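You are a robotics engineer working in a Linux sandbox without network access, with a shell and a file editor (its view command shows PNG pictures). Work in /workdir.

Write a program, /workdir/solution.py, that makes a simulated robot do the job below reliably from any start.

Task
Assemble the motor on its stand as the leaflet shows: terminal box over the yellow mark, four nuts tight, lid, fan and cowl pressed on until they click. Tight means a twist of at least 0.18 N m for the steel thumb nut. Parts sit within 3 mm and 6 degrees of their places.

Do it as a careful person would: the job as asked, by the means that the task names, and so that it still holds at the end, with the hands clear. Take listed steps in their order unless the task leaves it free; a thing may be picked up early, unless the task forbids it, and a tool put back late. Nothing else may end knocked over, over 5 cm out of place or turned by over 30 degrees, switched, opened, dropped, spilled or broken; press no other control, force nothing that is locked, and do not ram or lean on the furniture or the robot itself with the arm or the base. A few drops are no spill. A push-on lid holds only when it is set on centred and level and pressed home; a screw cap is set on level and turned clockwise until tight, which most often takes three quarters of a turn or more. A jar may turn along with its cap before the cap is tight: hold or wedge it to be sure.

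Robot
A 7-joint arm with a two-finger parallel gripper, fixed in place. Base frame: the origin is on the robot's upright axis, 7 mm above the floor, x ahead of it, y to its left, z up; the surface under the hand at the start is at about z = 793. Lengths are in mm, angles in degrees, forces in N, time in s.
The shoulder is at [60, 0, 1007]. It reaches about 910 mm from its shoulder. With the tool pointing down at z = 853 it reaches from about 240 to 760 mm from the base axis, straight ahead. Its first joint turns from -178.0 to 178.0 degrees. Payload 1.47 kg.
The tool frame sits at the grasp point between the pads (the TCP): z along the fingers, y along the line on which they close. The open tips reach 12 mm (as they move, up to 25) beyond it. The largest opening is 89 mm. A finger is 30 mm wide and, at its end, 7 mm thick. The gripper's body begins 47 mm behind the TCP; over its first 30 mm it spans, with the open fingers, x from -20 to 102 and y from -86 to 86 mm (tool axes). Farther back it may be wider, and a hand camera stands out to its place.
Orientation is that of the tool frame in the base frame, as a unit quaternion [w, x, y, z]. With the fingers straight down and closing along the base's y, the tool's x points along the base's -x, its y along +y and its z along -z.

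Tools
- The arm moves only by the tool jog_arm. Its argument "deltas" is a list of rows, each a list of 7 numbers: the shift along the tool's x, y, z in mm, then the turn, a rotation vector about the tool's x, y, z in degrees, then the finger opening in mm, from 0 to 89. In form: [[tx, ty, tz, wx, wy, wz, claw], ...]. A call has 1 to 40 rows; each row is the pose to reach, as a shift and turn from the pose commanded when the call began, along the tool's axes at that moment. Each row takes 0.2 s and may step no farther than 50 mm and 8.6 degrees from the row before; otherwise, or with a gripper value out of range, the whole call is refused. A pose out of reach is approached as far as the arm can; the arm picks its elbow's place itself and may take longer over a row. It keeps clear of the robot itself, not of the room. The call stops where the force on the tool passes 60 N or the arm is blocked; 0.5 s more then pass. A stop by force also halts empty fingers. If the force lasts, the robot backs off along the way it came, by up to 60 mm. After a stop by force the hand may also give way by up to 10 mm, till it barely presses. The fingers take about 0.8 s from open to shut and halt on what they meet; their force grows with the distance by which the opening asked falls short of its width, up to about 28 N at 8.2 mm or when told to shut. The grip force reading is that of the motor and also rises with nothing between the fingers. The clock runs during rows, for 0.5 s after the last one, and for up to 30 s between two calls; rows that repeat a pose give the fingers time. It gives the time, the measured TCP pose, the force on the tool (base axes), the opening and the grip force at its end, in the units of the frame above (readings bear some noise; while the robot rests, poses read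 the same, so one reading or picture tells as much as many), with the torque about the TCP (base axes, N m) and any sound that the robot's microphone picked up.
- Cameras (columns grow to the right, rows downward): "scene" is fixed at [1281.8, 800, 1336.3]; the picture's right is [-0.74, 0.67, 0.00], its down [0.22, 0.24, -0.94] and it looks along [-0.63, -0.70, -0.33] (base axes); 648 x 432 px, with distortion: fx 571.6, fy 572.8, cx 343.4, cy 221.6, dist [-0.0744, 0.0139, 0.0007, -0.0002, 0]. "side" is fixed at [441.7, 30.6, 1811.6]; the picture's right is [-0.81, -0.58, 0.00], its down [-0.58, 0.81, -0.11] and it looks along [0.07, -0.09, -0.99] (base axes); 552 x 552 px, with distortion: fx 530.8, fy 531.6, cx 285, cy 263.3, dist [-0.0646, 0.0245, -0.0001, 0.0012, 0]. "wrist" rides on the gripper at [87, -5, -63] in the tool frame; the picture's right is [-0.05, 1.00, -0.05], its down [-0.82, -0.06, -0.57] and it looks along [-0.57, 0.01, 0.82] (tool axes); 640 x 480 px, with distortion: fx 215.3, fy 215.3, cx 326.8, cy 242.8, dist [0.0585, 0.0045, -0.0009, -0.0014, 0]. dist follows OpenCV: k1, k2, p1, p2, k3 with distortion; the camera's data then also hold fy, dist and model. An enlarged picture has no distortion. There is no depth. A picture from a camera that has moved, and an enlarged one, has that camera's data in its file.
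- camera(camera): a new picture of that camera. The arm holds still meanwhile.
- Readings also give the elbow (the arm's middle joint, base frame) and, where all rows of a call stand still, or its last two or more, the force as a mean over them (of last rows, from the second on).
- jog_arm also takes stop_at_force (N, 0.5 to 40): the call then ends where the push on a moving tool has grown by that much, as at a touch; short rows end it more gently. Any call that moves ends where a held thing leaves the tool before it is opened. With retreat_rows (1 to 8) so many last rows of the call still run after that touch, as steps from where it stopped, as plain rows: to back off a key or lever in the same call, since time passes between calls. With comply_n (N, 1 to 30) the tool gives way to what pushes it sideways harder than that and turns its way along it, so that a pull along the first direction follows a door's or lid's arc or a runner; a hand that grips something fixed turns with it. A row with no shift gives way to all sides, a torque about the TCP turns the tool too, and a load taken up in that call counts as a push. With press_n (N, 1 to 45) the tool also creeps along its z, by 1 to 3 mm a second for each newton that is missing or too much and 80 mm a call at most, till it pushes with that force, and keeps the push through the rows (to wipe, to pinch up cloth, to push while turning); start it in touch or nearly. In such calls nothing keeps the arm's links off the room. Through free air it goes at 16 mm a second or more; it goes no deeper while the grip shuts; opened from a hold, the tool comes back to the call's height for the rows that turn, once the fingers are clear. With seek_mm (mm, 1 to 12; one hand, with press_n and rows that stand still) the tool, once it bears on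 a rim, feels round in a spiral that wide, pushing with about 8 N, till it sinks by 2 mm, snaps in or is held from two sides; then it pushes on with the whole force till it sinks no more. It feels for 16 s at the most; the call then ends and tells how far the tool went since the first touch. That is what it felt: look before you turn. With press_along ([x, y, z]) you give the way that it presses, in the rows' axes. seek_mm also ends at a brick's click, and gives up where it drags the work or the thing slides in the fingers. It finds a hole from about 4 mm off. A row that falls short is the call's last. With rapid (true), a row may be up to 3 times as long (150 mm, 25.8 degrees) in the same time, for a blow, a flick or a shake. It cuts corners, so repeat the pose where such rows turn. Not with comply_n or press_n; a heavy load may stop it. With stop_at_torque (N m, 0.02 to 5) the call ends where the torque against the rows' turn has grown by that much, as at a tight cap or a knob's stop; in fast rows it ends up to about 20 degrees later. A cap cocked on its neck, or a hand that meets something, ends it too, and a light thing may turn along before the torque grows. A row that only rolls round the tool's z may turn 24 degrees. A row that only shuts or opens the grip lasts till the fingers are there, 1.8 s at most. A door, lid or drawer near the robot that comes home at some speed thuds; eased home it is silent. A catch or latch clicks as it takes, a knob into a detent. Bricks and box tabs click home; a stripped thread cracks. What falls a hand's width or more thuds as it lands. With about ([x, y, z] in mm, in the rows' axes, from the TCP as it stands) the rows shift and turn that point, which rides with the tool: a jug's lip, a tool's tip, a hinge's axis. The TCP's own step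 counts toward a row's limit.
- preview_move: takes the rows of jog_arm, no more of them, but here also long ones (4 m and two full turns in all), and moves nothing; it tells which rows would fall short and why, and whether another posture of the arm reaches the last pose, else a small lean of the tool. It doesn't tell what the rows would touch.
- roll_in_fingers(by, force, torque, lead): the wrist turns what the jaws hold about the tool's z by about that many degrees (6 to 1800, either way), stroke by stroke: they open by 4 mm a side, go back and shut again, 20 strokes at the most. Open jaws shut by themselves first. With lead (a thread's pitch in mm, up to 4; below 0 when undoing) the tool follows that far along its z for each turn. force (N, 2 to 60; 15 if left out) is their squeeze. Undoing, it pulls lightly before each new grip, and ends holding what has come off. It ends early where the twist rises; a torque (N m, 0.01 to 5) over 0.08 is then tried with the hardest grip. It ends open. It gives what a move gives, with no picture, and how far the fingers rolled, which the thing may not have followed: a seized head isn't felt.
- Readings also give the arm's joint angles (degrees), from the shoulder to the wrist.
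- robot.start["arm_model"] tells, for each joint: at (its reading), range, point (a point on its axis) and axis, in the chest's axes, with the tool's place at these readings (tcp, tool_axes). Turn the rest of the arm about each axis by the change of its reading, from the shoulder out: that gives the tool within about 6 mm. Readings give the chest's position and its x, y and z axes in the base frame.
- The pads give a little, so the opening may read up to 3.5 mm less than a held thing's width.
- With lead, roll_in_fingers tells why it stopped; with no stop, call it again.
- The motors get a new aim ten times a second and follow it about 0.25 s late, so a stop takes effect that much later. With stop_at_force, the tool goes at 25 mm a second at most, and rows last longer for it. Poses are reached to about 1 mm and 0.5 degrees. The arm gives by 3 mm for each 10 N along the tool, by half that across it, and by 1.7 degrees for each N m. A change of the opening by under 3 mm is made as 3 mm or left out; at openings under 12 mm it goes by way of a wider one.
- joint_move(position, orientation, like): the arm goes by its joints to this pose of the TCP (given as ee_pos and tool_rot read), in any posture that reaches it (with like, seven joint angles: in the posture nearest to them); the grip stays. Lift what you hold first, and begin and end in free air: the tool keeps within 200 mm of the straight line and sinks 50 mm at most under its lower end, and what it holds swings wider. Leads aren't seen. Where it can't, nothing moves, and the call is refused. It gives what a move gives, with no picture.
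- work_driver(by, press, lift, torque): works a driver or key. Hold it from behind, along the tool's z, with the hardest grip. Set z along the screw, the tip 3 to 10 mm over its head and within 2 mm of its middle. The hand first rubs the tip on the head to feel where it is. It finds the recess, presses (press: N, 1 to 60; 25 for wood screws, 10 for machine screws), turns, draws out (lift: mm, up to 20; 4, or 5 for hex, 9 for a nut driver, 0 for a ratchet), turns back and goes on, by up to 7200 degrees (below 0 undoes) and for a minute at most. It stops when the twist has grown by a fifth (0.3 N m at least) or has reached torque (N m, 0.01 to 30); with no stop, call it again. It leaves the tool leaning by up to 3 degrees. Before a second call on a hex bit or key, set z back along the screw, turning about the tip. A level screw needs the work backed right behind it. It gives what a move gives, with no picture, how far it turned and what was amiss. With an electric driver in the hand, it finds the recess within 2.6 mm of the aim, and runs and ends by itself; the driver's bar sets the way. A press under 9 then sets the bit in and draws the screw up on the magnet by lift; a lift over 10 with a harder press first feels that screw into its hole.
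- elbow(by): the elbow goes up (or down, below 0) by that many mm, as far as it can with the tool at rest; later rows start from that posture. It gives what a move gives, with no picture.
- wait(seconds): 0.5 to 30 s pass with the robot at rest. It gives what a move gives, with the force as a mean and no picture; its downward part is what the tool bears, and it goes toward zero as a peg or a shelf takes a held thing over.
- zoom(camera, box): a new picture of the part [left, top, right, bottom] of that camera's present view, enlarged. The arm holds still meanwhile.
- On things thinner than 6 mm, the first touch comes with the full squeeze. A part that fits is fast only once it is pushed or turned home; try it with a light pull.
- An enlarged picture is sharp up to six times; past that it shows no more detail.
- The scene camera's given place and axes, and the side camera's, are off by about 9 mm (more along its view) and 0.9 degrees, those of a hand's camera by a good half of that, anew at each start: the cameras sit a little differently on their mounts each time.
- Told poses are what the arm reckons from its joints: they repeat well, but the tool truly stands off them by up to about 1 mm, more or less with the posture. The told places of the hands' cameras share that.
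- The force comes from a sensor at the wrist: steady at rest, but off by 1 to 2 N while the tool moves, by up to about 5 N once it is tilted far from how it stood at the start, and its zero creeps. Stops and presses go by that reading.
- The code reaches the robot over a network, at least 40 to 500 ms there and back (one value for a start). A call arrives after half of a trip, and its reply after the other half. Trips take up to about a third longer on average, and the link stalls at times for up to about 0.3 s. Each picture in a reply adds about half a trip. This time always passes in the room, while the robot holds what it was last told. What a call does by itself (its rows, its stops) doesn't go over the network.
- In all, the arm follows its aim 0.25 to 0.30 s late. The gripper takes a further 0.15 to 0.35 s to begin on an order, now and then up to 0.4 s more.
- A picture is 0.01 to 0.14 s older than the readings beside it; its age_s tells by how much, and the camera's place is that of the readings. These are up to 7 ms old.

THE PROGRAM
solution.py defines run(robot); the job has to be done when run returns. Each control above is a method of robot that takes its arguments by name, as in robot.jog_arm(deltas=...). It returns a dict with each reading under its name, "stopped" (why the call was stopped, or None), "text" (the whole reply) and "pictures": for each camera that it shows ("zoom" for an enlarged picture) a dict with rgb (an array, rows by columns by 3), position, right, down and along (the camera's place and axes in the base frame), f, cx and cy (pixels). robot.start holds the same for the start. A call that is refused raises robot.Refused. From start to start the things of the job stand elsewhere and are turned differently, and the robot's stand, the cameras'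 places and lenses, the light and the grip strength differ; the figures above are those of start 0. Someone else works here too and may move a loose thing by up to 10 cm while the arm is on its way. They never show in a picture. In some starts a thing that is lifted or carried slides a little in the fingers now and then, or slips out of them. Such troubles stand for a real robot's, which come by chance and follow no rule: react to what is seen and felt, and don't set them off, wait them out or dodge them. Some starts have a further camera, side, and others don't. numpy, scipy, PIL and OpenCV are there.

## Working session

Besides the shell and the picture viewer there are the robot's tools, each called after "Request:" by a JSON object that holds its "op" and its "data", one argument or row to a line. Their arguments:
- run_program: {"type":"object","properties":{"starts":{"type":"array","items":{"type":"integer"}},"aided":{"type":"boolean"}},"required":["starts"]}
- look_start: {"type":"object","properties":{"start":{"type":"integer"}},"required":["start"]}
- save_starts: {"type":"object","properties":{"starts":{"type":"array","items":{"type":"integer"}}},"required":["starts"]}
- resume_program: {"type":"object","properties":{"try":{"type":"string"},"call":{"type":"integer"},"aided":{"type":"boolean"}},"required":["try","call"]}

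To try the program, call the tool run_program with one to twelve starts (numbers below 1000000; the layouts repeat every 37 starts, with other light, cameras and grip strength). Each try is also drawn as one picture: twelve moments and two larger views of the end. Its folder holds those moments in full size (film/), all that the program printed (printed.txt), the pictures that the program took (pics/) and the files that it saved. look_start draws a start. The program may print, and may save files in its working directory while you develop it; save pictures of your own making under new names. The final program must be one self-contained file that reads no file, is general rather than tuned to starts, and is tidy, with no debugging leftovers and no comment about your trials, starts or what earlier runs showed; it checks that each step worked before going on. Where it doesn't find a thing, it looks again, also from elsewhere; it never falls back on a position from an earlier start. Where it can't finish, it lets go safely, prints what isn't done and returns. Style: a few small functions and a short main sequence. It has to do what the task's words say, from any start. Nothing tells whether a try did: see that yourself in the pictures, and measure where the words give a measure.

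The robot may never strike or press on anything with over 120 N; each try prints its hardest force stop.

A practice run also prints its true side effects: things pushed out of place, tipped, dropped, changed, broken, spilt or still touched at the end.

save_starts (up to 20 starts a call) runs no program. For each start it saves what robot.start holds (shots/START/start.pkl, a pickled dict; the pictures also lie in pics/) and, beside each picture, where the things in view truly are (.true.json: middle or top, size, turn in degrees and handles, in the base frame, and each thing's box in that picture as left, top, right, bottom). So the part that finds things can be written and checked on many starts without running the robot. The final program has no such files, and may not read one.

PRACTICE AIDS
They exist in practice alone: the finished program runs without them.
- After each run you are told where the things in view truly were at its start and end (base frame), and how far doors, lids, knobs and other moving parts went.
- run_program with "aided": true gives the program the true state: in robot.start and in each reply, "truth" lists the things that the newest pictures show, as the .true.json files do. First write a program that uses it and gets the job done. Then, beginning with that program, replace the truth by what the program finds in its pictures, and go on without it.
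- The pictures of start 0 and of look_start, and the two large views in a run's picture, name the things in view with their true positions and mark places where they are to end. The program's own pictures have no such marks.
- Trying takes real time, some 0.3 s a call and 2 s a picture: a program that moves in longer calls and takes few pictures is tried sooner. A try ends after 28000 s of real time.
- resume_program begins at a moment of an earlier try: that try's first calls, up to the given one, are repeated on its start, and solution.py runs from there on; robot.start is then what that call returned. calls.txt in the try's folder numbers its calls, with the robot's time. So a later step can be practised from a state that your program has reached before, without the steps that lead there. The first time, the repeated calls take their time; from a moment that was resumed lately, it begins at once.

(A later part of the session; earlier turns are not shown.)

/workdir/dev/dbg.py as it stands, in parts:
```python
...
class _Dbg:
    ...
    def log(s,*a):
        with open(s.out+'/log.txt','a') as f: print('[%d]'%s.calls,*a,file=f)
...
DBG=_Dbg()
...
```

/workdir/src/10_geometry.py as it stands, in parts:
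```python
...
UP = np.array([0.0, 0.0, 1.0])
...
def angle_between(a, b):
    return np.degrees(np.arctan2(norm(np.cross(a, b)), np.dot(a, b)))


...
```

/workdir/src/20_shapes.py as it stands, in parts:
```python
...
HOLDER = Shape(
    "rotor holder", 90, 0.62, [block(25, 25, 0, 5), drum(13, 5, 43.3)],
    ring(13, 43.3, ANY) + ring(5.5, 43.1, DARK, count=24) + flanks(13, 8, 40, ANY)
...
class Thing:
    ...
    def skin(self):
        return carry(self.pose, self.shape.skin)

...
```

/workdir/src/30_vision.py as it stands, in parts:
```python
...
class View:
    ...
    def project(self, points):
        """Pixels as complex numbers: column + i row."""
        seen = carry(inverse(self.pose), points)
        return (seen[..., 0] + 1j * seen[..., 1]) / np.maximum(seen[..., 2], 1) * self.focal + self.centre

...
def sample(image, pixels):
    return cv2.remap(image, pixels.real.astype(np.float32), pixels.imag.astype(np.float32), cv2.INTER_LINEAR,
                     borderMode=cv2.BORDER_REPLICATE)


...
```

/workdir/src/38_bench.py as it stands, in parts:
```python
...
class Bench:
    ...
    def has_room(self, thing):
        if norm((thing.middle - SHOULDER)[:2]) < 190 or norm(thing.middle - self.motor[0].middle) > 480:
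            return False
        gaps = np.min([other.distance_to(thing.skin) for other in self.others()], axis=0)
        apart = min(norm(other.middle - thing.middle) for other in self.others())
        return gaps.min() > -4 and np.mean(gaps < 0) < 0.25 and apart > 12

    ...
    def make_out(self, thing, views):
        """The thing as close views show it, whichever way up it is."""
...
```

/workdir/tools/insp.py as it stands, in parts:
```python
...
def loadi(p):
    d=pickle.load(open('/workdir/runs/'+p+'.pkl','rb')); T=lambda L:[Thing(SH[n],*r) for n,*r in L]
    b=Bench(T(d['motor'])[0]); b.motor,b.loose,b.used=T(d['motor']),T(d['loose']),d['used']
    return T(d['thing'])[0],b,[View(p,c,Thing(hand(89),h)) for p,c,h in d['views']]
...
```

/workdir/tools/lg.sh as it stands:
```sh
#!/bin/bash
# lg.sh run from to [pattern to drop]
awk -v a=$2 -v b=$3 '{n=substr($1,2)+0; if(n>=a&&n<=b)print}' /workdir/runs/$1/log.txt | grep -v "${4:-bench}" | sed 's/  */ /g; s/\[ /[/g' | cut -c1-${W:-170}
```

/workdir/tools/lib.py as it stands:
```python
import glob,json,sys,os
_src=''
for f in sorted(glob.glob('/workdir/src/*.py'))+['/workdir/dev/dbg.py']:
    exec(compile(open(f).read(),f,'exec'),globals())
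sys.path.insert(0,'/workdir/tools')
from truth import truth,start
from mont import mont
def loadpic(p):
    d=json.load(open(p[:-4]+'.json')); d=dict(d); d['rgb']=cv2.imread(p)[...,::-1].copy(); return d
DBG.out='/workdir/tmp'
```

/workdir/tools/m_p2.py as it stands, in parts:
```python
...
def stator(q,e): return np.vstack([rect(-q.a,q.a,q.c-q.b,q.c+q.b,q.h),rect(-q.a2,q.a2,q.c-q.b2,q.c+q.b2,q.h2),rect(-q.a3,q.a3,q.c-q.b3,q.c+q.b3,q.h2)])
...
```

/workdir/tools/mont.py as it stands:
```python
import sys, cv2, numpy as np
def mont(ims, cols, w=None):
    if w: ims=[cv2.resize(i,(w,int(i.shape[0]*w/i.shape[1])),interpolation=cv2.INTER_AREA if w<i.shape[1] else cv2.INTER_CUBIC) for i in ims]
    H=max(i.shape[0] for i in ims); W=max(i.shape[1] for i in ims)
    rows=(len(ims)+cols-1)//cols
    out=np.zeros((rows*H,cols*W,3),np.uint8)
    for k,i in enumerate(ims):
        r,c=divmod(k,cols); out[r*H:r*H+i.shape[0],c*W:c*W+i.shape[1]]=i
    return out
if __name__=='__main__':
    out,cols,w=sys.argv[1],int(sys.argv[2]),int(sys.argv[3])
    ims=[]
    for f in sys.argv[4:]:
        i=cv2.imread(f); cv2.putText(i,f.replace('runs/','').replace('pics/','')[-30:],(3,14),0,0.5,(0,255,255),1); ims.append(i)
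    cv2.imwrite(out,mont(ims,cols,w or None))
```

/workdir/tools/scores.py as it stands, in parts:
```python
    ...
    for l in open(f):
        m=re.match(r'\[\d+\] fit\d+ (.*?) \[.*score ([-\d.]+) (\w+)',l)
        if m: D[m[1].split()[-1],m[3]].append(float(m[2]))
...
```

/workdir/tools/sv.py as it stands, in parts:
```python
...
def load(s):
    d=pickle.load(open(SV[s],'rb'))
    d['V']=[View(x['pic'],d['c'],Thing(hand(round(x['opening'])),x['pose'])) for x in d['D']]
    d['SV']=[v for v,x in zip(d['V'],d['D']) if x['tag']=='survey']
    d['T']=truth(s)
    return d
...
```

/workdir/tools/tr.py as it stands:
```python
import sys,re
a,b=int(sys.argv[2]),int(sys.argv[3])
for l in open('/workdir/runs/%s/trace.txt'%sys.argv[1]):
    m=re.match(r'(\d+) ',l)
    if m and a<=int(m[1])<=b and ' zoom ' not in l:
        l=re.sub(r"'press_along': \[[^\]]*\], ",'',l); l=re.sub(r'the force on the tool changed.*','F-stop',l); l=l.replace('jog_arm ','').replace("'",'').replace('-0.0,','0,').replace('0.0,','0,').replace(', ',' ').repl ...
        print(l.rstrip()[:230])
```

View /workdir/tmp/a.jpg

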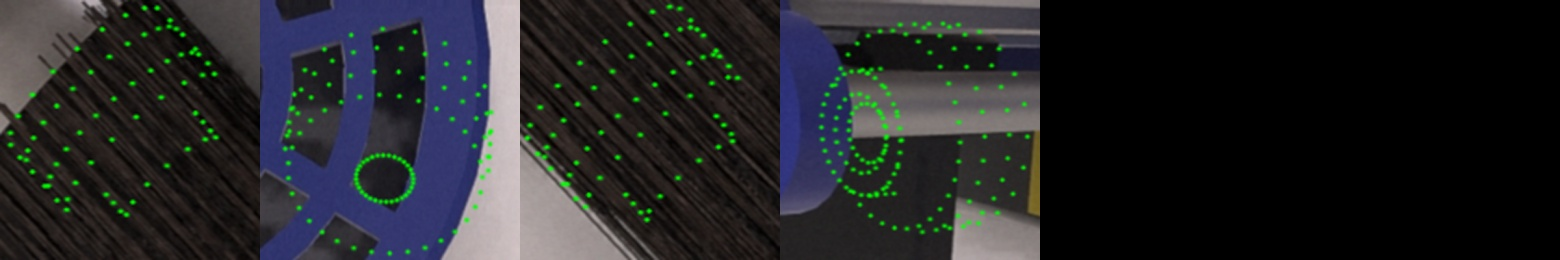

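```bash
cd /workdir && cat > tmp/nutcol.py <<'E'
exec(open('/workdir/tools/insp.py').read())
import re
rows=[]
for lg in sorted(glob.glob('/workdir/runs/0[34]*/log.txt')):
    run=lg.split('/')[-2]
    for l in open(lg):
        m=re.match(r'\[(\d+)\] fit\d+ thumb nut \[(.*?)\] yaw (\S+) tilt (\S+) score (\S+) (revisit|search)',l)
        if m and float(m[5])>0.58 and (float(m[4])>20 or int(m[1])%9==0) and os.path.exists('/workdir/runs/%s/insp_c%s.pkl'%(run,m[1])):
            rows.append((run,m[1],float(m[4]),float(m[5])))
print(len(rows))
import multiprocessing as mp
cv2.setNumThreads(1)
def job(r):
    DBG.log=lambda *a:0
    try: t,b,V=loadi('%s/insp_c%s'%r[:2])
    except Exception as e: return str(r)+' err'
    f=b.make_out(t,V); o=[]
    for v in V:
        c=np.median(sample(v.tones,v.project(f.skin[None,::3]))[0],axis=0)
        o.append(c-[np.percentile(v.tones[::8,::8,0],75),np.median(v.tones[::8,::8,1]),np.median(v.tones[::8,::8,2])])
    return '%s c%s tilt %d %.2f z%.1f room %d'%(r[0],r[1],angle_between(f.pose[:3,2],UP),f.score,f.skin[:,2].min()-b.level,b.has_room(f))+' '+str(np.mean(o,axis=0).round(2))
with mp.Pool(2) as p:
    for o in p.imap(job,rows): print(o,flush=True)
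E
nproc; timeout 570 python3 tmp/nutcol.py
```

```text
2
34
041_start9 c358 tilt 177 0.80 z-0.4 room 1 [-0.14 -0.   -0.  ]
042_start9 c9 tilt 177 0.77 z-0.1 room 1 [-0.21 -0.   -0.  ]
042_start9 c117 tilt 0 0.88 z-0.2 room 1 [-0.2  0.  -0. ]
043_start9 c9 tilt 0 1.11 z-0.2 room 1 [-0.2  -0.   -0.01]
044_start29 c431 tilt 179 0.78 z1.0 room 1 [-0.18  0.    0.  ]
044_start29 c448 tilt 89 0.81 z-0.0 room 1 [-0.23  0.   -0.  ]
044_start29 c468 tilt 0 0.86 z0.7 room 1 [-0.21  0.   -0.  ]
044_start29 c525 tilt 88 0.81 z1.2 room 1 [-0.21  0.   -0.  ]
044_start29 c533 tilt 93 0.82 z-0.1 room 1 [-0.23  0.   -0.  ]
044_start29 c572 tilt 89 0.79 z0.1 room 1 [-0.22  0.   -0.  ]
044_start29 c592 tilt 179 0.75 z21.3 room 0 [ 0.09  0.01 -0.04]
044_start29 c601 tilt 0 0.73 z2.0 room 0 [ 0.09  0.01 -0.04]
044_start29 c620 tilt 172 0.72 z23.0 room 0 [ 0.12  0.01 -0.04]
044_start29 c637 tilt 9 0.65 z1.3 room 0 [ 0.05  0.01 -0.04]
044_start29 c664 tilt 171 0.75 z7.8 room 0 [ 0.09  0.01 -0.04]
045_start22 c513 tilt 0 0.94 z0.6 room 1 [-0.21 -0.01  0.01]
045_start27 c432 tilt 0 0.96 z0.5 room 1 [-0.22 -0.01  0.  ]
045_start7 c468 tilt 0 0.81 z0.5 room 1 [-0.28 -0.    0.  ]
045_start7 c531 tilt 0 0.87 z0.3 room 1 [-0.32 -0.    0.  ]
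046_start15 c315 tilt 0 0.89 z0.5 room 1 [-0.43 -0.   -0.  ]
046_start15 c620 tilt 96 0.63 z-0.8 room 1 [-1.31  0.02 -0.03]
046_start15 c637 tilt 98 0.60 z2.3 room 1 [-1.32  0.03 -0.03]
046_start15 c734 tilt 48 0.65 z1.7 room 1 [-1.01 -0.04  0.29]
046_start15 c754 tilt 89 0.69 z-0.6 room 1 [-1.39  0.03 -0.03]
046_start15 c760 tilt 95 0.69 z-0.3 room 1 [-1.33  0.03 -0.03]
046_start15 c771 tilt 84 0.63 z0.9 room 1 [-1.31  0.03 -0.03]
046_start15 c782 tilt 92 0.62 z-1.6 room 1 [-1.41  0.02 -0.03]
046_start15 c853 tilt 177 0.82 z79.4 room 0 [-0.89 -0.    0.02]
046_start15 c859 tilt 171 0.63 z80.6 room 0 [-1.01 -0.    0.01]
046_start15 c943 tilt 164 0.77 z25.6 room 0 [-0.15  0.01 -0.02]
046_start15 c970 tilt 175 0.83 z26.2 room 0 [-0.17  0.01 -0.02]
046_start23 c522 tilt 0 0.87 z0.6 room 1 [-0.26 -0.    0.01]
046_start24 c459 tilt 0 0.93 z0.9 room 1 [-0.44 -0.   -0.01]
046_start34 c315 tilt 0 1.14 z0.3 room 1 [-0.12 -0.   -0.01]
```

```bash
cd /workdir && for c in 368 587 695; do python3 tools/tr.py 046_start15 $((c-3)) $((c+2)) | cut -c1-200; echo; done; grep -h "out of reach, app" runs/04[4-6]*/trace.txt | sed 's/.*-> //' | sed 's/F \[.*\] o / /' | cut -c1-220
```

```text
365 {n: 24 d: [-146.3 -278.6 360.8 -65.0 0.3 -47.8 89.0]} -> 978.5 [-80.8 293.3 970.0] F [-0.09 -0.43 -0.38] [0.08 0.04 0.04] o 88.5 0.0 [36 20 96 117 -23 101 36] {}
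367 {n: 7 d: [-61.4 47.8 -114.5 0 0 0 89.0]} -> 981.4 [-80.5 293.4 1108.8] F [0.3 -0.6 -0.1] [0.08 0.05 0.04] o 88.5 0.1 [33 16 103 96 -20 122 31] {}
368 {n: 12 d: [-23.8 7.4 163.1 21.0 31.9 0.9 89.0]} -> 984.7 [-6.8 229.1 985.9] F [-0.3 -0.3 0.0] [0.04 -0.03 0.01] o 88.5 0.1 [-10 71 141 150 -39 96 45] {out of reach approached as far as the arm can
369 joint_move {position: [417.9703371452671 292.9892005353669 1180.315728110396] orientation: [-0.05928197275212417 0.9256417558271177 0.3362047743001946 0.1632156160226778] like: [39.29941288874119 
370 {n: 5 d: [0 0 -55.0 0 0 0 89.0]} -> 990.5 [403.4 281.1 1231.9] F [0.1 -0.3 -0.5] [0.05 0 0.02] o 88.5 0.2 [39 -17 0 97 0 80 -1] {}

585 {n: 10 d: [89.6 60 28.8 21.1 -31.9 0.9 89.0]} -> 1561.2 [373.5 210.3 967.0] F [-0.65 0.33 0.04] [-0.04 -0.09 0.05] o 88.9 0.1 [61 11 -38 106 16 98 -24] {}
587 {n: 20 d: [-208.6 -307.2 237.2 -64.5 0 -45.7 89.0]} -> 1575.6 [-40.9 276.2 969.4] F [0.2 -0.4 -0.1] [0.06 0.04 0.05] o 88.9 0.0 [137 -7 -18 124 -11 95 21] {out of reach approached as far as the ar
588 joint_move {position: [417.9703371452671 292.9892005353669 1180.315728110396] orientation: [-0.05928197275212417 0.9256417558271177 0.3362047743001946 0.1632156160226778] like: [39.29941288874119 
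589 {n: 5 d: [0 0 -55.0 0 0 0 89.0]} -> 1580.6 [404.0 280.7 1231.8] F [-0.3 0.1 -0.5] [0 -0.05 0.0] o 88.9 0.1 [40 -17 0 97 0 80 0] {}

693 {n: 27 d: [-539.0 -263.7 -43.8 -33.2 -10.6 -89.4 89.0]} -> 1918.0 [-49.4 237.7 965.3] F [-0.03 -0.22 -0.5] [0 0.08 0.02] o 88.9 0.1 [150 -13 -24 130 -13 96 28] {}
695 {n: 10 d: [-85.3 55.1 47.6 21.1 32.0 0.9 89.0]} -> 1920.6 [-30.8 219.4 964.7] F [0.4 -0.4 -0.6] [0.02 0.06 0.04] o 88.9 0.1 [167 -34 -40 139 -22 95 38] {out of reach approached as far as the arm c
696 joint_move {position: [417.9703371452671 292.9892005353669 1180.315728110396] orientation: [-0.05928197275212417 0.9256417558271177 0.3362047743001946 0.1632156160226778] like: [39.29941288874119 
697 {n: 5 d: [0 0 -55.0 0 0 0 89.0]} -> 1926.1 [403.4 280.8 1231.9] F [-0.1 0.1 -0.7] [0 0 0.01] o 88.9 0.0 [40 -17 -1 97 0 80 0] {}

984.7 [-6.8, 229.1, 985.9]  88.5 0.1 [-10, 71, 141, 150, -39, 96, 45] {'out of reach, approached as far as the arm can': "row 10 (row 10: the arm would meet the robot's body; short by 14.0 mm and 5.0 degrees)"}
1575.6 [-40.9, 276.2, 969.4]  88.9 0.0 [137, -7, -18, 124, -11, 95, 21] {'out of reach, approached as far as the arm can': "row 18 (row 18: the arm would meet the robot's body; short by 21.0 mm and 4.0 degrees)"}
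1920.6 [-30.8, 219.4, 964.7]  88.9 0.1 [167, -34, -40, 139, -22, 95, 38] {'out of reach, approached as far as the arm can': "row 3 (row 3: the arm would meet the robot's body; short by 6.0 mm and 2.0 degrees)"}
```

```bash
cd /workdir && python3 tools/tr.py 046_start24 214 228 | cut -c1-220;  python3 tools/tr.py 046_start24 240 275 | cut -c1-220; W=150 tools/lg.sh 046_start24 55 290 'bench\|hunches\|take$\|revisit$' | grep -i "stator\|base moved\|STEP\|pressed\|TROUBLE"
```

```text
214 {n: 13 d: [-0.3 0.3 -2.7 0.1 0.3 59.9 12.5]} -> 498.0 [520.1 356.8 990.6] F [0.07 0.33 0.15] [-0.07 0.02 0.01] o 12.9 0.1 [56 23 -24 85 10 74 -2] {}
216 {n: 2 d: [0.7 0.5 0 -0.1 0.1 0 12.5]} -> 499.3 [521.2 357.3 990.1] F [0.5 0.4 0.3] [-0.06 0.07 0.01] o 12.9 0.1 [56 23 -24 84 10 74 -2] {}
217 {force: 4 n: 28 d: [0 0.1 55.9 -0.1 0.1 0 12.5]} -> 505.5 [521.5 357.3 941.6] F [0.6 -0.1 1.0] [-0.03 0.12 0.0] o 12.9 0.0 [56 25 -22 90 10 67 -3] {stopped in row 28: "F-stop
218 {n: 4 d: [-1.6 0.1 6.3 0 0 0 12.5]} -> 506.9 [520.9 357.1 941.7] F [0.57 0.15 7.87] [0.03 0.13 0.0] o 12.9 0.1 [56 24 -22 92 10 66 -3] {}
219 {n: 4 d: [-1.1 0.1 6.3 0.3 -0.9 0 12.5]} -> 508.3 [521.5 357.2 941.7] F [-0.28 -0.78 16.2] [-0.06 0.19 0.01] o 12.9 0.1 [56 24 -22 91 10 67 -3] {}
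220 {n: 4 d: [-1.9 0.1 6.6 0 -0.4 0 12.5]} -> 509.8 [521.5 356.9 941.7] F [0.11 -0.3 23.79] [-0.1 0.15 0.01] o 13.3 0.8 [56 24 -22 91 10 66 -3] {}
221 {n: 4 d: [-1.5 -0.3 6.5 -0.1 -0.5 0 12.5]} -> 511.8 [521.2 357.5 941.4] F [-0.72 0.29 32.05] [0 0.11 0.02] o 12.5 4.1 [56 24 -22 91 10 66 -3] {}
222 {n: 4 d: [-1.7 -0.4 6.6 -0.2 -0.4 0.2 12.5]} -> 513.9 [521.0 357.7 941.3] F [-0.46 0.32 39.81] [-0.06 0.19 0.01] o 14.8 2.8 [56 24 -22 91 10 66 -3] {}
223 {n: 4 d: [-1.5 -0.1 6.5 -0.2 -0.5 0.1 12.5]} -> 515.8 [520.8 358.1 941.4] F [-0.73 -0.03 47.89] [-0.04 0.11 -0.01] o 10.6 1.2 [56 25 -22 91 10 67 -3] {}
224 {n: 4 d: [-1.1 0.3 4.3 0.2 -0.4 0.1 12.5]} -> 517.8 [521.9 357.9 941.5] F [-1.66 -0.29 53.54] [-0.08 0.06 0.0] o 10.3 0.5 [55 24 -21 91 10 66 -3] {stops so far: 1 stopped in row 4: the arm was blocked (hand on someth
225 {n: 2 d: [0 0 0 -0.4 -0.5 -0.2 12.5]} -> 518.8 [521.9 358.3 941.5] F [-0.1 0.8 3.0] [-0.11 0.08 0.0] o 10.3 0.3 [55 25 -21 90 10 67 -2] {stops so far: 1}
226 {n: 5 d: [0 0 -55.0 0 0 0 12.5]} -> 519.8 [522.2 358.1 972.4] F [0 0.1 0.4] [-0.04 0 -0.01] o 13.3 0.3 [55 24 -21 86 9 72 -2] {stops so far: 1 stopped in row 3: the held thing left the tool; the commanded pose is now
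227 {n: 5 d: [0 0 -55.0 0 0 0 12.5]} -> 521.5 [522.8 358.2 1027.6] F [0.4 -0.1 0.4] [0 0.06 0.0] o 13.3 0.1 [53 24 -21 77 8 81 -1] {stops so far: 1}
228 {n: 7 d: [-48.4 -51.3 -36.2 -20.9 9.0 -3.6 89.0]} -> 524.6 [453.3 373.5 1063.9] F [-0.02 -0.39 0.33] [0.02 0.03 -0.01] o 88.9 0.1 [70 10 -20 93 -20 76 18] {stops so far: 1}
240 {n: 4 d: [-0.9 -1.4 6.3 0 0 0 12.5]} -> 549.6 [520.1 357.5 941.4] F [0.74 0.25 8.25] [-0.1 0.09 0.01] o 12.9 0.1 [24 23 17 92 -7 66 -52] {stops so far: 1}
241 {n: 4 d: [-0.8 -0.5 6.3 0.4 -0.2 0 12.5]} -> 551.0 [520.4 357.8 941.3] F [-0.54 -1.2 16.73] [-0.1 0.18 -0.02] o 12.9 0.0 [24 24 17 91 -7 66 -52] {stops so far: 1}
242 {n: 4 d: [-1.5 -1.1 6.7 0.2 0 0.4 12.5]} -> 552.5 [520.4 357.8 941.3] F [-1.99 -1.29 24.66] [-0.14 0.2 0.02] o 12.9 0.5 [24 24 17 91 -7 66 -52] {stops so far: 1}
243 {n: 4 d: [-1.3 -1.7 7.0 0.2 -0.1 -0.1 12.5]} -> 554.4 [519.6 357.6 941.2] F [-2.25 -1.62 33.4] [-0.15 0.31 -0.01] o 9.9 8.5 [24 23 17 92 -7 66 -52] {stops so far: 1}
244 {n: 4 d: [-1.3 -1.1 7.0 0.5 -0.3 0 12.5]} -> 555.9 [519.6 357.4 941.2] F [-2.31 -1.08 41.58] [-0.16 0.3 -0.01] o 9.9 8.7 [24 23 17 92 -7 66 -52] {stops so far: 1}
245 {n: 4 d: [-0.9 -1.1 7.0 0.5 -0.5 0.1 12.5]} -> 557.3 [519.7 357.6 941.2] F [-3.17 -0.99 50.41] [-0.17 0.39 -0.02] o 9.9 8.4 [24 24 17 91 -7 66 -52] {stops so far: 1}
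246 {n: 4 d: [-0.2 -0.7 2.6 0.3 -0.2 -0.1 12.5]} -> 559.2 [520.5 358.0 941.3] F [-3.01 -1.75 53.92] [-0.03 0.07 0.0] o 9.5 7.2 [24 24 17 91 -7 66 -52] {stops so far: 2 stopped in row 4: the arm was blocked (hand on somet
247 {n: 2 d: [0 0 0 0.1 -0.1 0 12.5]} -> 560.3 [520.4 358.0 941.3] F [-1.2 -1.5 3.4] [-0.05 0.08 0.01] o 9.5 7.4 [24 24 17 91 -7 66 -52] {stops so far: 2}
248 {n: 5 d: [0 0 -55.0 0 0 0 12.5]} -> 562.1 [521.4 358.3 995.4] F [0.1 -0.1 0.4] [0.01 0.02 0.0] o 13.3 0.0 [24 22 17 84 -7 75 -52] {stops so far: 2 stopped in row 5: the held thing left the tool; the commanded pose is
249 {n: 5 d: [0 0 -55.0 0 0 0 12.5]} -> 563.8 [521.6 358.9 1050.5] F [0.6 0.3 0.0] [-0.06 0.09 0.0] o 13.3 0.1 [25 23 18 74 -7 84 -52] {stops so far: 2}
250 {n: 14 d: [21.1 -66.7 -13.9 -23.3 -3.1 55.6 89.0]} -> 568.3 [452.8 373.9 1064.2] F [0.13 -0.3 0.54] [0.03 0.03 0.0] o 88.9 0.1 [40 10 14 93 -26 77 22] {stops so far: 2}
252 {n: 10 d: [-85.3 43.5 45.8 20 31.5 7.3 89.0]} -> 571.1 [426.6 279.2 1025.9] F [0.68 -0.33 0.57] [-0.01 0.12 0.06] o 88.9 0.0 [39 -26 -2 150 -3 16 2] {stops so far: 2}
254 {n: 10 d: [83.5 58.6 24.9 20.1 -31.6 7.2 89.0]} -> 574.1 [525.8 282.2 1060.9] F [0.21 0.33 0.72] [-0.08 0.05 0.03] o 88.9 0.1 [43 11 -24 92 28 78 -24] {stops so far: 2}
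256 {n: 9 d: [30.7 -32.7 93.0 -18.8 -12.8 -26.2 12.5]} -> 581.0 [520.1 357.7 990.8] F [0.4 0.09 0.1] [-0.04 0.05 -0.01] o 12.2 0.1 [54 23 -21 84 8 74 -32] {stops so far: 2}
258 {n: 2 d: [0.1 0.2 0 0 0.1 0 12.5]} -> 582.3 [520.1 357.5 990.8] F [0.3 0.1 0.1] [-0.03 0.04 0.0] o 12.2 0.0 [54 23 -21 84 8 74 -32] {stops so far: 2}
259 {force: 4 n: 29 d: [0.2 0.1 56.2 0 0.1 0 12.5]} -> 588.6 [521.2 357.9 941.4] F [0.6 0.1 1.0] [-0.02 0.08 0.0] o 12.2 0.1 [54 24 -20 90 9 67 -32] {stops so far: 2 stopped in row 28: "F-stop
260 {n: 4 d: [-1.5 -0.7 6.3 0 0 0 12.5]} -> 590.1 [520.5 357.5 941.6] F [-0.09 -0.09 8.48] [-0.09 0.12 0.0] o 12.2 0.1 [54 24 -20 91 9 66 -32] {stops so far: 2}
261 {n: 4 d: [-1.1 -0.6 6.5 0.1 -0.4 0 12.5]} -> 591.5 [520.4 357.4 941.6] F [-1.04 -0.76 17.45] [-0.1 0.15 0.0] o 12.2 0.0 [54 24 -20 92 9 66 -32] {stops so far: 2}
262 {n: 4 d: [-1.2 -0.8 6.7 0.2 -0.8 0 12.5]} -> 593.0 [520.8 357.4 941.6] F [-1.57 -0.89 25.12] [-0.19 0.23 0.0] o 12.2 0.3 [54 24 -20 91 9 66 -32] {stops so far: 2}
263 {n: 4 d: [-1.4 -1.2 6.9 -0.1 -0.5 0 12.5]} -> 594.4 [520.6 357.6 941.5] F [-2.3 -1.39 33.76] [-0.15 0.31 0.01] o 12.2 0.8 [54 24 -20 91 9 66 -32] {stops so far: 2}
264 {n: 4 d: [-1.6 -1.2 7.1 0.1 -0.4 0 12.5]} -> 595.9 [520.1 357.6 941.5] F [-1.48 -0.57 41.79] [-0.15 0.22 0.01] o 12.9 1.8 [54 24 -20 91 8 66 -32] {stops so far: 2}
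265 {n: 4 d: [-1.0 -0.7 6.8 0.5 -0.5 0 12.5]} -> 597.3 [521.0 357.6 941.5] F [-2.49 -1.68 50.21] [-0.18 0.28 0.02] o 12.9 1.8 [54 24 -19 91 9 66 -32] {stops so far: 2}
266 {n: 4 d: [-1.0 -1.0 3.0 -0.1 -0.3 0 12.5]} -> 599.2 [520.8 358.0 941.5] F [-1.47 -1.45 54.0] [-0.09 0.12 0.01] o 12.2 0.1 [54 24 -19 91 8 66 -32] {stops so far: 3 stopped in row 4: the arm was blocked (hand on someth
267 {n: 2 d: [0 0 0 0.4 -0.4 -0.2 12.5]} -> 600.3 [521.1 358.1 941.5] F [0.3 0.2 3.0] [-0.04 0.07 0.0] o 12.2 0.0 [53 24 -19 90 8 67 -32] {stops so far: 3}
268 {n: 5 d: [0 0 -55.0 0 0 0 12.5]} -> 601.9 [521.6 358.5 995.9] F [0.1 0.1 0.2] [-0.04 0.01 0.0] o 12.2 0.0 [53 23 -19 83 7 75 -31] {stops so far: 3}
270 {n: 10 d: [-168.7 -12.0 -26.1 0.8 -1.9 34.4 89.0]} -> 605.9 [437.8 211.6 1022.4] F [-0.05 0.1 0.28] [-0.05 0.01 0.01] o 88.9 0.1 [53 -7 -22 115 -3 74 1] {stops so far: 3}
272 {n: 8 d: [3.0 -59.2 65.2 -21.0 -7.0 0.6 89.0]} -> 609.0 [408.4 263.3 957.1] F [0.22 0.15 0.31] [-0.03 0.04 -0.02] o 88.9 0.1 [59 6 -13 112 -17 78 21] {stops so far: 3}
274 {n: 10 d: [-84.5 49.1 47.1 20.9 31.7 4.3 89.0]} -> 611.8 [360.6 166.6 945.2] F [0.18 -0.23 0.26] [-0.01 0.05 0.01] o 88.9 0.1 [51 -44 -24 163 -27 38 19] {stops so far: 3}
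[56] STEP 3 install ['stator'] sim 124 real 519
[64] sits? stator [-76.76 -234.52 -48.33] tilt 0.0 yaw 9.5 score 0.99
[64] PLAN seat on stand stator w 70.8 tilt -10 cost 2.1 r717 att [-2. -10. -13.] bend 57 -> r589 att [-1. -10. -3.] bend 46 tip 0
[66] fit011 stator [451.77 594.85 790.05] yaw -136.2 tilt 0.0 score 1.04 see
[70] took stator opening 70.7 off [0.18 0.6 0.31 -0.03 0.22 0.05]
[73] fit014 stator [520.51 356.99 863.29] yaw -143.2 tilt 0.5 score 0.99 check_load
[74] base moved [0.04 0.39 0. -0. -0. -0.11]
[79] fit016 stator [521.02 358.16 837.53] yaw -147.0 tilt 0.5 score 1.06 see
[79] sits? stator [-0.3 -0.35 -0.92] tilt 0.5 yaw -1.3 score 1.06
[85] fit017 stator [521.12 357.54 837.87] yaw -148.3 tilt 0.0 score 0.92 confirm
[85] sits? stator [-0.04 0.22 -0.57] tilt 0.0 yaw -2.6 score 0.92
[85] STEP 4 install ['terminal board'] sim 184 real 586
[93] PLAN seat on stator terminal board w 28 tilt 10 cost 8.6 r433 att [-9. 4. 66.] bend 45 -> r593 att [-10. 2. 78.] bend 67 tip 0
[105] fit023 stator [520.77 357.84 837.87] yaw -148.5 tilt 0.0 score 0.45 see
[105] base moved [0.14 -0.45 0. 0. 0. -0.12]
[110] STEP 5 install ['terminal box lid'] sim 244 real 647
[118] PLAN seat on stator terminal box lid w 40.3 tilt 0 cost 3.5 r602 att [-0. -0. 12.] bend 52 -> r592 att [-0. -0. 78.] bend 63 tip 0
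[128] fit030 stator [521.69 358.13 837.87] yaw -152.2 tilt 0.0 score 0.39 see
[128] base moved [-0.94 0.24 0. 0. 0. -3.69]
[142] pressed [-4.21 5.34 36.85] [0.1 0.2 -2. ] snap
[145] STEP 6 install ['rotor'] sim 318 real 737
[164] base moved [-0.16 0.75 0. -0. -0. 0.01]
[185] base moved [0.82 0.03 0. 0. 0. 0.01]
[190] STEP 7 install ['ball bearing'] sim 444 real 871
[208] base moved [0.01 -0.03 0. 0. 0. -0. ]
[224] pressed [-2.26 -0.19 52.54] [0.4 0.6 -0.1] None
[226] TROUBLE step 7 call 226: a part slipped out of the fingers <install press_home draw_back move follow send> position: [0.0, -0.1, 1006.7]
[227] STEP 7 install ['ball bearing'] sim 521 real 981
[246] pressed [-3.41 -1.95 53.22] [-0.5 0.2 -0.3] None
[248] TROUBLE step 7 call 248: a part slipped out of the fingers <install press_home draw_back move follow send> position: [0.0, 0.0, 1007.3]
[249] STEP 7 install ['ball bearing'] sim 563 real 1049
[266] pressed [-2.07 -1.55 53. ] [-0.4 0.1 0.1] None
[269] STEP 8 install ['end shield'] sim 601 real 1108
[289] base moved [-0.26 0.1 0. -0. -0. -0.04]
```

```bash
cd /workdir && for r in runs/04[0-6]*; do [ -f $r/log.txt ] && awk -v r=$r '/STEP/{on=($0 ~ /stator/)} on&&/PLAN seat/{p=$10" "$12} on&&/took stator/{sub(/.*off/,"");t=$0} on&&/slid/{sub(/.*slid/,"");sub(/opening.*/,"");s=$0} on&&/confirm/{c=1} on&&c&&/sits/{sub(/.*yaw/,"");print substr(r,6),p,"took",t,"slid",s,"final",$1;c=0}' $r/log.txt; done | sed 's/  */ /g'
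```

```text
040_start9 0 0.7 took [ 0.5 0.17 -0.15 0.07 0.09 -0.06] slid 0.06 [-0.13 0.06 0.02 0.07 0.05 0.07] final -0.0
044_start14 0 1.1 took [-0.25 0.38 0.04 -0.24 -0.22 0.2 ] slid 0.44 [-0.31 -0.36 0.2 -0.06 0.17 0.1 ] final 0.2
044_start16 0 1.1 took [ 0.48 -0.27 -0.03 -0.16 0.01 0.03] slid 0.39 [ 0.04 0.03 -0.04 -0.2 -0.26 -0.03] final 2.5
044_start20 0 0.7 took [ 0.16 -0.41 -0.5 0.17 -0.16 2.42] slid 0.59 [-0.19 0.34 0.01 -0.13 0.35 -0.07] final 0.3
044_start29 -20 5.5 took [-0.1 -0.05 -0.08 0.29 0.06 -0.73] slid 0.35 [-0.13 0.25 0.06 -0.06 0.15 0.1 ] final -0.2
044_start3 0 0.1 took [ 0.42 -0.06 -0.24 -0.07 0.09 -0.22] slid 0.44 [-0.28 -0.12 0.36 -0.08 0.2 0.04] final 0.0
044_start31 0 1.2 took [ 0.41 0.08 -0.27 0.14 0.07 0.06] slid 0.43 [ 0.06 0.05 0.34 -0.03 -0.05 0.21] final 0.3
045_start21 0 2.3 took [-0.73 -0.2 0.06 0.08 -0.01 -0.3 ] slid 0.86 [-1.68 0.09 -0.57 0.07 1.81 -0.11] final -0.1
045_start22 0 0.9 took [-0.01 0.18 0.64 0.12 0.23 0.28] slid 0.25 [ 0.44 -0.04 -0.05 -0.01 -0.19 0.18] final 0.6
045_start27 0 0.7 took [-0.79 -0.41 0.09 -0. 0. -0.36] slid 0.66 [ 0.69 -0.47 0.11 -0.02 -0.18 -0.06] final -0.2
045_start32 0 1.1 took [-0.07 -0.08 -0.57 0.05 -0.34 0.1 ] slid 0.37 [ 0.15 0.16 0.27 0.14 0.07 -0.04] final 0.8
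045_start35 0 0.8 took [-0.64 -0.05 -0.23 -0.11 0.03 0.11] slid 0.29 [ 0.39 -0.33 -0.32 -0.11 -0.12 0.08] final 0.1
045_start36 0 1.2 took [ 0.35 -0.43 0.04 0.25 0.04 0.53] slid 0.57 [ 0.62 -0.26 -0.87 -0.12 -0.77 -0.36] final 0.2
045_start7 0 1.3 took [-0.47 -0.16 -0.19 0.11 0.01 0.58] slid 0.40 [ 0.49 0.23 0.19 0.11 -0.31 0.2 ] final 0.7
045_start8 0 1.0 took [ 0.53 0.14 0.09 0.21 0.15 -0.05] slid 0.72 [-0.89 -0.18 -0.64 0.06 0.67 0.67] final -0.3
046_start15 0 0.6 took [ 0.24 -0.06 -0.43 0.02 -0.16 -0.45] slid 5.32 [-0.76 0.32 -5.53 0.31 0.32 0.73] final -0.5
046_start18 0 0.6 took [-0.23 0.54 0.38 0.23 0.03 0.36] slid 0.59 [-0.18 -0.22 0.32 -0.05 0.31 0.2 ] final 0.4
046_start19 10 3.1 took [ 0.22 0.25 0.61 -0.03 0.14 0.35] slid 0.32 [ 0.05 0.16 0.21 -0.03 -0.05 0.09] final -0.1
046_start23 0 0.7 took [ 0.23 -0.26 0.54 0.12 -0.1 0.24] slid 0.62 [ 0.31 0.2 -0.34 -0.06 -0.06 0.13] final 0.1
046_start24 -10 2.1 took [ 0.18 0.6 0.31 -0.03 0.22 0.05] slid 2.07 [ 0.25 0.1 -2.57 0.46 -0.05 2.51] final -2.6
046_start28 0 0.9 took [-0. 0.12 0.2 0.23 -0.02 -0.58] slid 0.38 [ 0.42 -0.05 0.4 -0.03 -0.16 -0.12] final -0.9
046_start30 0 0.7 took [ 1.09 0.2 0.37 -0.1 0.05 -0.09] slid 0.29 [-0.11 -0.22 -0.22 -0. 0.06 0.11] final 0.2
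046_start33 0 0.6 took [-0.1 -0.42 0.07 -0.06 -0.1 0.1 ] slid 0.57 [-0.46 0.12 0. -0.1 0.67 0.38] final 0.3
046_start34 -10 2.7 took [-0.1 0.15 0.09 -0.17 0.07 -0.08] slid 2.41 [ 0.7 0.42 -2.22 0.27 -0.61 0.06] final -0.0
```

```bash
cd /workdir && cat > tmp/yaw.py <<'E'
import glob,re,pickle,numpy as np
for lg in sorted(glob.glob('/workdir/runs/04[4-9]*/log.txt')+glob.glob('/workdir/runs/05*/log.txt')):
    r=lg[:-8]; st=glob.glob(r+'/st06*')
    if not st: continue
    S=pickle.load(open(st[0],'rb'))['motor'][0][1]; L=open(lg).read()
    m=re.findall(r'terminal box lid \[(.*?)\] yaw (\S+) tilt \S+ score \S+ (?:see|confirm)',L)[-1]
    p=np.linalg.inv(S)@np.r_[np.float64(m[0].split()),1]
    y=re.findall(r'sits\? stator.*yaw (\S+)',L)[-1]
    sec=L[L.index("install ['terminal board']"):L.index("install ['rotor']")]
    print(r[14:],'stator',y,'lid by pos %.1f by yaw %.1f'%(np.degrees(np.arctan2(p[0],-p[1])),(float(m[1])-np.degrees(np.arctan2(S[1,0],S[0,0]))+180)%360-180),'pokes',sec.count('] gap'),[(a,b.split()[-1]) for a,b in re.findall(r'stator .* score (\S+) see\n.*base moved \[(.*?)\]',sec)])
E
python3 tmp/yaw.py
```

```text
044_start14 stator 0.2 lid by pos 0.5 by yaw -0.3 pokes 8 [('0.99', '-0.08'), ('1.00', '-0.07')]
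044_start16 stator 2.5 lid by pos -1.0 by yaw 0.0 pokes 8 [('0.95', '-2.73'), ('0.94', '-0.02')]
044_start20 stator 0.3 lid by pos 0.8 by yaw 0.1 pokes 2 [('1.00', '-0.04'), ('1.01', '-0.03')]
044_start29 stator -0.2 lid by pos -0.6 by yaw -0.3 pokes 11 [('1.03', '0.05'), ('0.90', '-0.25')]
044_start3 stator 0.0 lid by pos -0.4 by yaw -0.2 pokes 2 [('0.99', '-0.09'), ('0.54', '-0.23')]
044_start31 stator 0.3 lid by pos 1.2 by yaw 0.8 pokes 6 [('0.97', '0.17'), ('0.94', '0.12')]
045_start21 stator -0.1 lid by pos -1.3 by yaw -0.6 pokes 3 [('1.03', '-0.14'), ('0.98', '-0.29')]
045_start22 stator 0.6 lid by pos 0.6 by yaw 0.3 pokes 2 [('0.92', '-0.06'), ('0.91', '0.01')]
045_start27 stator -0.2 lid by pos -0.5 by yaw -0.1 pokes 6 [('1.04', '0.08'), ('1.01', '-0.02')]
045_start32 stator 0.8 lid by pos 2.1 by yaw 1.9 pokes 10 [('0.93', '0.14'), ('0.99', '0.55')]
045_start35 stator 0.1 lid by pos -0.2 by yaw 0.1 pokes 9 [('0.98', '-0.03'), ('0.95', '0.01')]
045_start36 stator 0.2 lid by pos 0.5 by yaw 1.1 pokes 11 [('0.99', '0.15'), ('0.71', '0.64')]
045_start7 stator 0.7 lid by pos 0.5 by yaw 1.4 pokes 6 [('0.99', '-0.03'), ('0.65', '0.28')]
045_start8 stator -0.3 lid by pos -0.6 by yaw -0.4 pokes 8 [('0.99', '0.14'), ('0.98', '0.02')]
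046_start15 stator -0.5 lid by pos 0.2 by yaw -0.6 pokes 6 [('0.99', '0.1'), ('0.97', '-0.01')]
046_start18 stator 0.4 lid by pos 0.7 by yaw 0.4 pokes 6 [('0.98', '-0.2'), ('0.96', '0.03')]
046_start19 stator -0.1 lid by pos 0.4 by yaw 0.1 pokes 5 [('1.02', '0.61'), ('1.01', '-0.1')]
046_start23 stator 0.1 lid by pos -0.5 by yaw -0.1 pokes 2 [('1.03', '-0.19'), ('0.99', '0.03')]
046_start24 stator -2.6 lid by pos -2.9 by yaw -2.6 pokes 2 [('0.45', '-0.12'), ('0.39', '-3.69')]
046_start28 stator -0.9 lid by pos -0.2 by yaw -0.8 pokes 17 [('0.85', '0.11'), ('0.89', '-0.04')]
046_start30 stator 0.2 lid by pos -0.0 by yaw 0.1 pokes 2 [('0.98', '-0.16'), ('0.95', '0.03')]
046_start33 stator 0.3 lid by pos 0.3 by yaw 0.2 pokes 2 [('0.96', '0.04'), ('1.00', '-0.02')]
046_start34 stator -0.0 lid by pos -0.5 by yaw -0.3 pokes 8 [('0.94', '-0.2'), ('0.97', '0.1')]
```

```bash
cd /workdir && rm -f tmp/a.jpg; python3 tools/mont.py tmp/a.jpg 3 480 runs/046_start24/fit/014_* runs/046_start24/fit/023_* runs/046_start24/fit/030_*; W=170 tools/lg.sh 046_start18 41 75 'bench\|hunches'; echo; W=170 tools/lg.sh 046_start30 41 66 'bench\|hunches'; python3 tools/tr.py 046_start30 42 50
```

```text
[41] fit003 ball bearing [50.96 642.29 791.78] yaw -12.3 tilt 0.0 score 1.11 revisit
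[41] sits? ball bearing [-321.04 -52.2 -51.68] tilt 0.0 yaw 0.0 score 1.11
[41] PLAN seat on stand ball bearing w 30 tilt 0 cost 1.0 r642 att [-0. -0. 2.] bend 57 -> r535 att [-0. 0. -13.] bend 51 tip 0
[43] fit004 ball bearing [51.08 641.98 791.83] yaw -12.3 tilt 0.0 score 1.10 see
[47] fit005 ball bearing [51.01 641.57 791.83] yaw -12.3 tilt 0.0 score 1.03 take
[47] fit006 ball bearing [51. 642.45 792.62] yaw -12.3 tilt 0.1 score 1.05 take
[47] took ball bearing opening 28.8 off [-0.65 0.38 0.1 0.08 0.08 -0.14]
[50] fit007 ball bearing [325.13 466.92 871.99] yaw -56.8 tilt 0.2 score 1.07 check_load
[50] slid 0.38 [-0.39 0.34 0.57 0.08 0.04 0. ] opening 28.8
[51] fit008 stand [324.52 466.16 792.46] yaw -42.1 tilt 0.0 score 1.08 see
[51] base moved [0.03 0.37 0. 0. -0. -0.01]
[53] gap 3.1 [0. -0.8 -0.2] [-0.28 -0.46]
[56] fit009 ball bearing [323.75 465.49 843.4 ] yaw -57.0 tilt 5.4 score 1.09 see
[56] sits? ball bearing [-0.12 -1.01 -0.06] tilt 5.4 yaw 0.0 score 1.09
[62] fit010 ball bearing [324.48 467.06 845.5 ] yaw -56.7 tilt 9.3 score 1.02 confirm
[62] sits? ball bearing [-0.63 0.64 2.04] tilt 9.3 yaw 0.0 score 1.02
[62] TROUBLE step 2 call 62: the ball bearing is not on its seat <install put_on confirm> 
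[63] STEP 2 install ['ball bearing'] sim 158 real 537
[71] fit011 ball bearing [324.8 466.48 844.69] yaw -56.8 tilt 9.8 score 1.10 revisit
[71] sits? ball bearing [-0.01 0.43 1.23] tilt 9.8 yaw 0.0 score 1.10
[71] PLAN seat on stand ball bearing none
[71] PLAN seat on stand ball bearing w 30 tilt 0 cost 1.0 r348 att [-0. 0. -0.] bend 34 -> r535 att [-0. 0. -13.] bend 51 tip 0
[71] PLAN aside ball bearing w 30 tilt 10 cost 1.0 r531 att [2. -0. -12.] bend 51 -> r348 att [3. 10. -15.] bend 47 tip 0
[73] fit012 ball bearing [324.77 466.25 844.76] yaw -55.8 tilt 9.8 score 1.13 see

[43] fit003 ball bearing [590.32 -150.23 802.05] yaw 6.1 tilt 0.0 score 1.04 revisit
[43] sits? ball bearing [-186.03 139.61 -51.93] tilt 0.0 yaw 0.0 score 1.04
[43] PLAN seat on stand ball bearing w 30 tilt 0 cost 1.0 r551 att [-0. -0. 7.] bend 47 -> r431 att [-0. -0. 18.] bend 47 tip 0
[45] fit004 ball bearing [590.27 -150.15 802.07] yaw 6.1 tilt 0.0 score 1.08 see
[48] TROUBLE step 2 call 48: the fingers missed the ball bearing <install put_on fetch pick_up take> 
[49] STEP 2 install ['ball bearing'] sim 140 real 514
[55] fit005 ball bearing [600.05 -186.61 818.28] yaw 60.9 tilt 89.9 score 0.13 revisit
[61] fit006 ball bearing [607.96 -180.05 817.6 ] yaw 31.4 tilt 89.1 score 0.00 search
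42 {n: 8 d: [46.3 60.2 12.1 20.5 -16.7 4.6 89.0]} -> 120.6 [536.9 -195.2 962.6] F [-0.18 -0.29 -0.53] [0.07 -0.06 0.0] o 88.8 0.0 [-35 7 5 112 25 61 -27] {}
44 {n: 9 d: [25.7 -22.3 103.9 -20.4 -9.3 -6.9 38.0]} -> 128.4 [590.1 -150 878.4] F [0.21 -0.58 -0.3] [0.12 0.01 0.0] o 38.0 0.1 [-19 20 4 106 -2 54 -6] {}
46 {n: 2 d: [0 0 0.1 0 -0.1 0 38.0]} -> 130.4 [590 -150.1 878.3] F [0 -0.7 -0.5] [0.1 0.01 0.0] o 38.0 0.1 [-19 20 4 106 -2 54 -6] {}
47 {force: 7 n: 25 d: [0 0 48.1 0 -0.1 0 38.0]} -> 136.4 [590.3 -150.5 829.5] F [0 -0.5 -0.2] [0.06 0.01 0.01] o 38.0 0.0 [-22 25 6 107 -3 48 -5] {}
48 {n: 3 d: [0 0 0 0 0 0 0.0]} -> 138.7 [590.4 -150.5 829.9] F [0.09 -0.49 -0.08] [0.06 0.03 0.01] o 0.0 21.6 [-22 25 6 107 -3 48 -5] {}
49 {n: 5 d: [0 0 -55.0 0 0 0 0.0]} -> 140.7 [589.8 -150.3 884.7] F [0 -0.6 -0.4] [0.08 0.01 0.0] o 0.0 21.7 [-22 20 6 105 -2 56 -5] {}
50 {n: 9 d: [-30.7 -67.1 -74.3 -21.5 6.8 6.8 89.0]} -> 144.9 [570.4 -78.9 959.1] F [0.24 -0.97 -0.26] [0.08 0.07 -0.03] o 88.8 0.1 [-4 8 4 111 -26 62 29] {}
```

View /workdir/tmp/a.jpg

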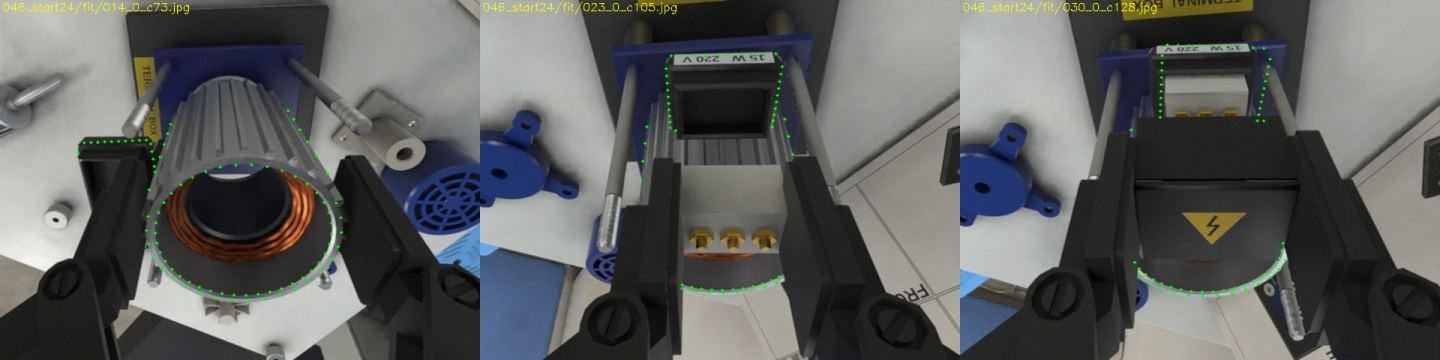

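```bash
cd /workdir && grep -h -B1 "base moved" runs/04[4-6]*/log.txt | grep fit | sed 's/^[^ ]* fit[0-9]* //; s/\[.*score//; s/ see//' | awk '{k=$1; a[k]=a[k]" "$NF} END{for(k in a)print k,a[k]}' | while read k r; do echo "$k: $(echo $r | tr ' ' '\n' | sort -n | head -14 | tr '\n' ' ') of $(echo $r | wc -w)"; done
cat tools/ed.py; python3 - <<'E'
import glob,json,numpy as np
R=[]
for p in glob.glob('/workdir/shots/*/pics/*.true.json'):
    d=json.load(open(p)); d=d if isinstance(d,list) else d.get('things',d)
    for t in d:
        if any(k in t['name'] for k in ('nut','bearing','board','lid','fan','rotor','stator','shield')):
            m=t.get('middle') or t.get('top')
            R.append((round(float(np.hypot(m[0]+100,m[1]))),round(float(np.hypot(m[0]-60,m[1]))),round(m[0]),round(m[1]),p.split('/')[3]))
R=sorted(set(R)); print(R[:8]); print(sorted(R,key=lambda r:r[1])[:5]); print(sorted(R,key=lambda r:r[2])[:5])
E
```

```text
end: 0.04 0.08 0.10 0.11 0.12 0.12 0.12 0.13 0.14 0.15 0.15 0.15 0.15 0.16  of 36
rotor: 0.00 0.00 0.00 0.00 0.13 0.14 0.22 0.22 0.42 0.47 0.49 0.67 0.76 0.79  of 48
stand: 0.43 0.43 0.46 0.47 0.47 0.48 0.50 0.51 0.53 0.53 0.53 0.53 0.54 0.54  of 174
stator: 0.39 0.45 0.54 0.65 0.71 0.85 0.89 0.90 0.91 0.92 0.93 0.94 0.94 0.94  of 46
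import glob
def _p(f): return '/workdir/'+f if '/' in f else glob.glob('/workdir/src/%s*.py'%f[:2])[0]
def sub(f,a,b,n=1):
    f=_p(f); s=open(f).read(); assert a in s,(f,a); open(f,'w').write(s.replace(a,b) if n==0 else s.replace(a,b,n))
def cut(f,a,b,new):
    f=_p(f); s=open(f).read(); i=s.index(a); j=s.index(b,i+1) if b else len(s); open(f,'w').write(s[:i]+new+s[j:])Traceback (most recent call last):
  File "<stdin>", line 8, in <module>
TypeError: 'NoneType' object is not subscriptable
```

```bash
cd /workdir && grep -h -B1 "base moved" runs/04[4-6]*/log.txt | grep fit | sed 's/^[^ ]* fit[0-9]* //; s/\[.*score//; s/ see//; s/rotor holder/holder/' | awk '{k=$1; a[k]=a[k]" "$NF} END{for(k in a)print k,a[k]}' | grep -v "^sta" | while read k r; do echo "$k: $(echo $r | tr ' ' '\n' | sort -n | tr '\n' ' ')"; done
python3 - <<'E'
import glob,json,numpy as np
R=[]
for p in glob.glob('/workdir/shots/*/pics/*.true.json'):
    d=json.load(open(p)); d=d if isinstance(d,list) else d.get('things',d)
    for t in d:
        if any(k in t['name'] for k in ('nut','bearing','board','lid','fan','rotor','stator','shield')):
            m=[v for k,v in t.items() if k.startswith(('middle','top'))][0]
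            R.append((round(float(np.hypot(m[0]+100,m[1]))),round(float(np.hypot(m[0]-60,m[1]))),round(m[0]),round(m[1]),p.split('/')[3]))
R=sorted(set(R)); print(R[:8]); print(sorted(R,key=lambda r:r[1])[:5]); print(sorted(R,key=lambda r:r[2])[:5])
E
```

```text
end: 0.04 0.08 0.10 0.11 0.12 0.12 0.12 0.13 0.14 0.15 0.15 0.15 0.15 0.16 0.16 0.16 0.17 0.17 0.18 0.18 0.19 0.20 0.22 0.26 0.27 0.29 0.29 0.30 0.31 0.32 0.34 0.34 0.35 0.36 0.36 0.50 
rotor: 0.67 0.79 0.83 0.87 0.88 0.88 0.89 0.89 0.89 0.89 0.90 0.91 0.93 0.96 0.96 0.97 0.98 1.02 1.03 1.03 1.03 1.11 
holder: 0.00 0.00 0.00 0.00 0.13 0.14 0.22 0.22 0.42 0.47 0.49 0.76 0.81 0.83 0.84 0.84 0.85 0.85 0.85 0.86 0.97 1.03 1.05 1.06 1.08 1.13 Traceback (most recent call last):
  File "<stdin>", line 7, in <module>
IndexError: list index out of range
```

```bash
cd /workdir && python3 - <<'E'
import glob,json,numpy as np
R=[]
for p in glob.glob('/workdir/shots/*/pics/*.true.json'):
    d=json.load(open(p)); d=d if isinstance(d,list) else d.get('things',d)
    for t in d:
        if any(k in t['name'] for k in ('nut','bearing','board','lid','fan','rotor','stator','shield')):
            m=[v for k,v in t.items() if isinstance(v,list) and len(v)==3 and 'size' not in k]
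            if not m: continue
            m=m[0]
            R.append((round(float(np.hypot(m[0]+100,m[1]))),round(float(np.hypot(m[0]-60,m[1]))),round(m[0]),round(m[1]),p.split('/')[3]))
print(t)
R=sorted(set(R)); print(R[:8]); print(sorted(R,key=lambda r:r[1])[:5]); print(sorted(R,key=lambda r:r[2])[:5])
E
```

```text
{'name': 'motor stand', 'centre': [538.0, 207.0, 880.0], 'size': [132.0, 140.0, 144.0], 'yaw': -66.0, 'tilt': 0, 'foot_top_z': [808.0, 952.0], 'box': [239, 192, 346, 301]}
[(325, 283, 60, -283, '4'), (360, 339, 26, -337, '4'), (378, 228, 265, 99, '24'), (385, 307, 149, 294, '1'), (385, 307, 149, 294, '38'), (388, 232, 282, 69, '16'), (403, 278, 244, 209, '5'), (403, 364, 72, 364, '15')]
[(378, 228, 265, 99, '24'), (388, 232, 282, 69, '16'), (409, 257, 296, 102, '6'), (417, 266, 303, -107, '30'), (412, 268, 288, 140, '13')]
[(474, 501, -103, 474, '1'), (474, 501, -103, 474, '38'), (540, 538, -16, 533, '26'), (614, 608, 2, 605, '25'), (531, 520, 18, 518, '1')]
```

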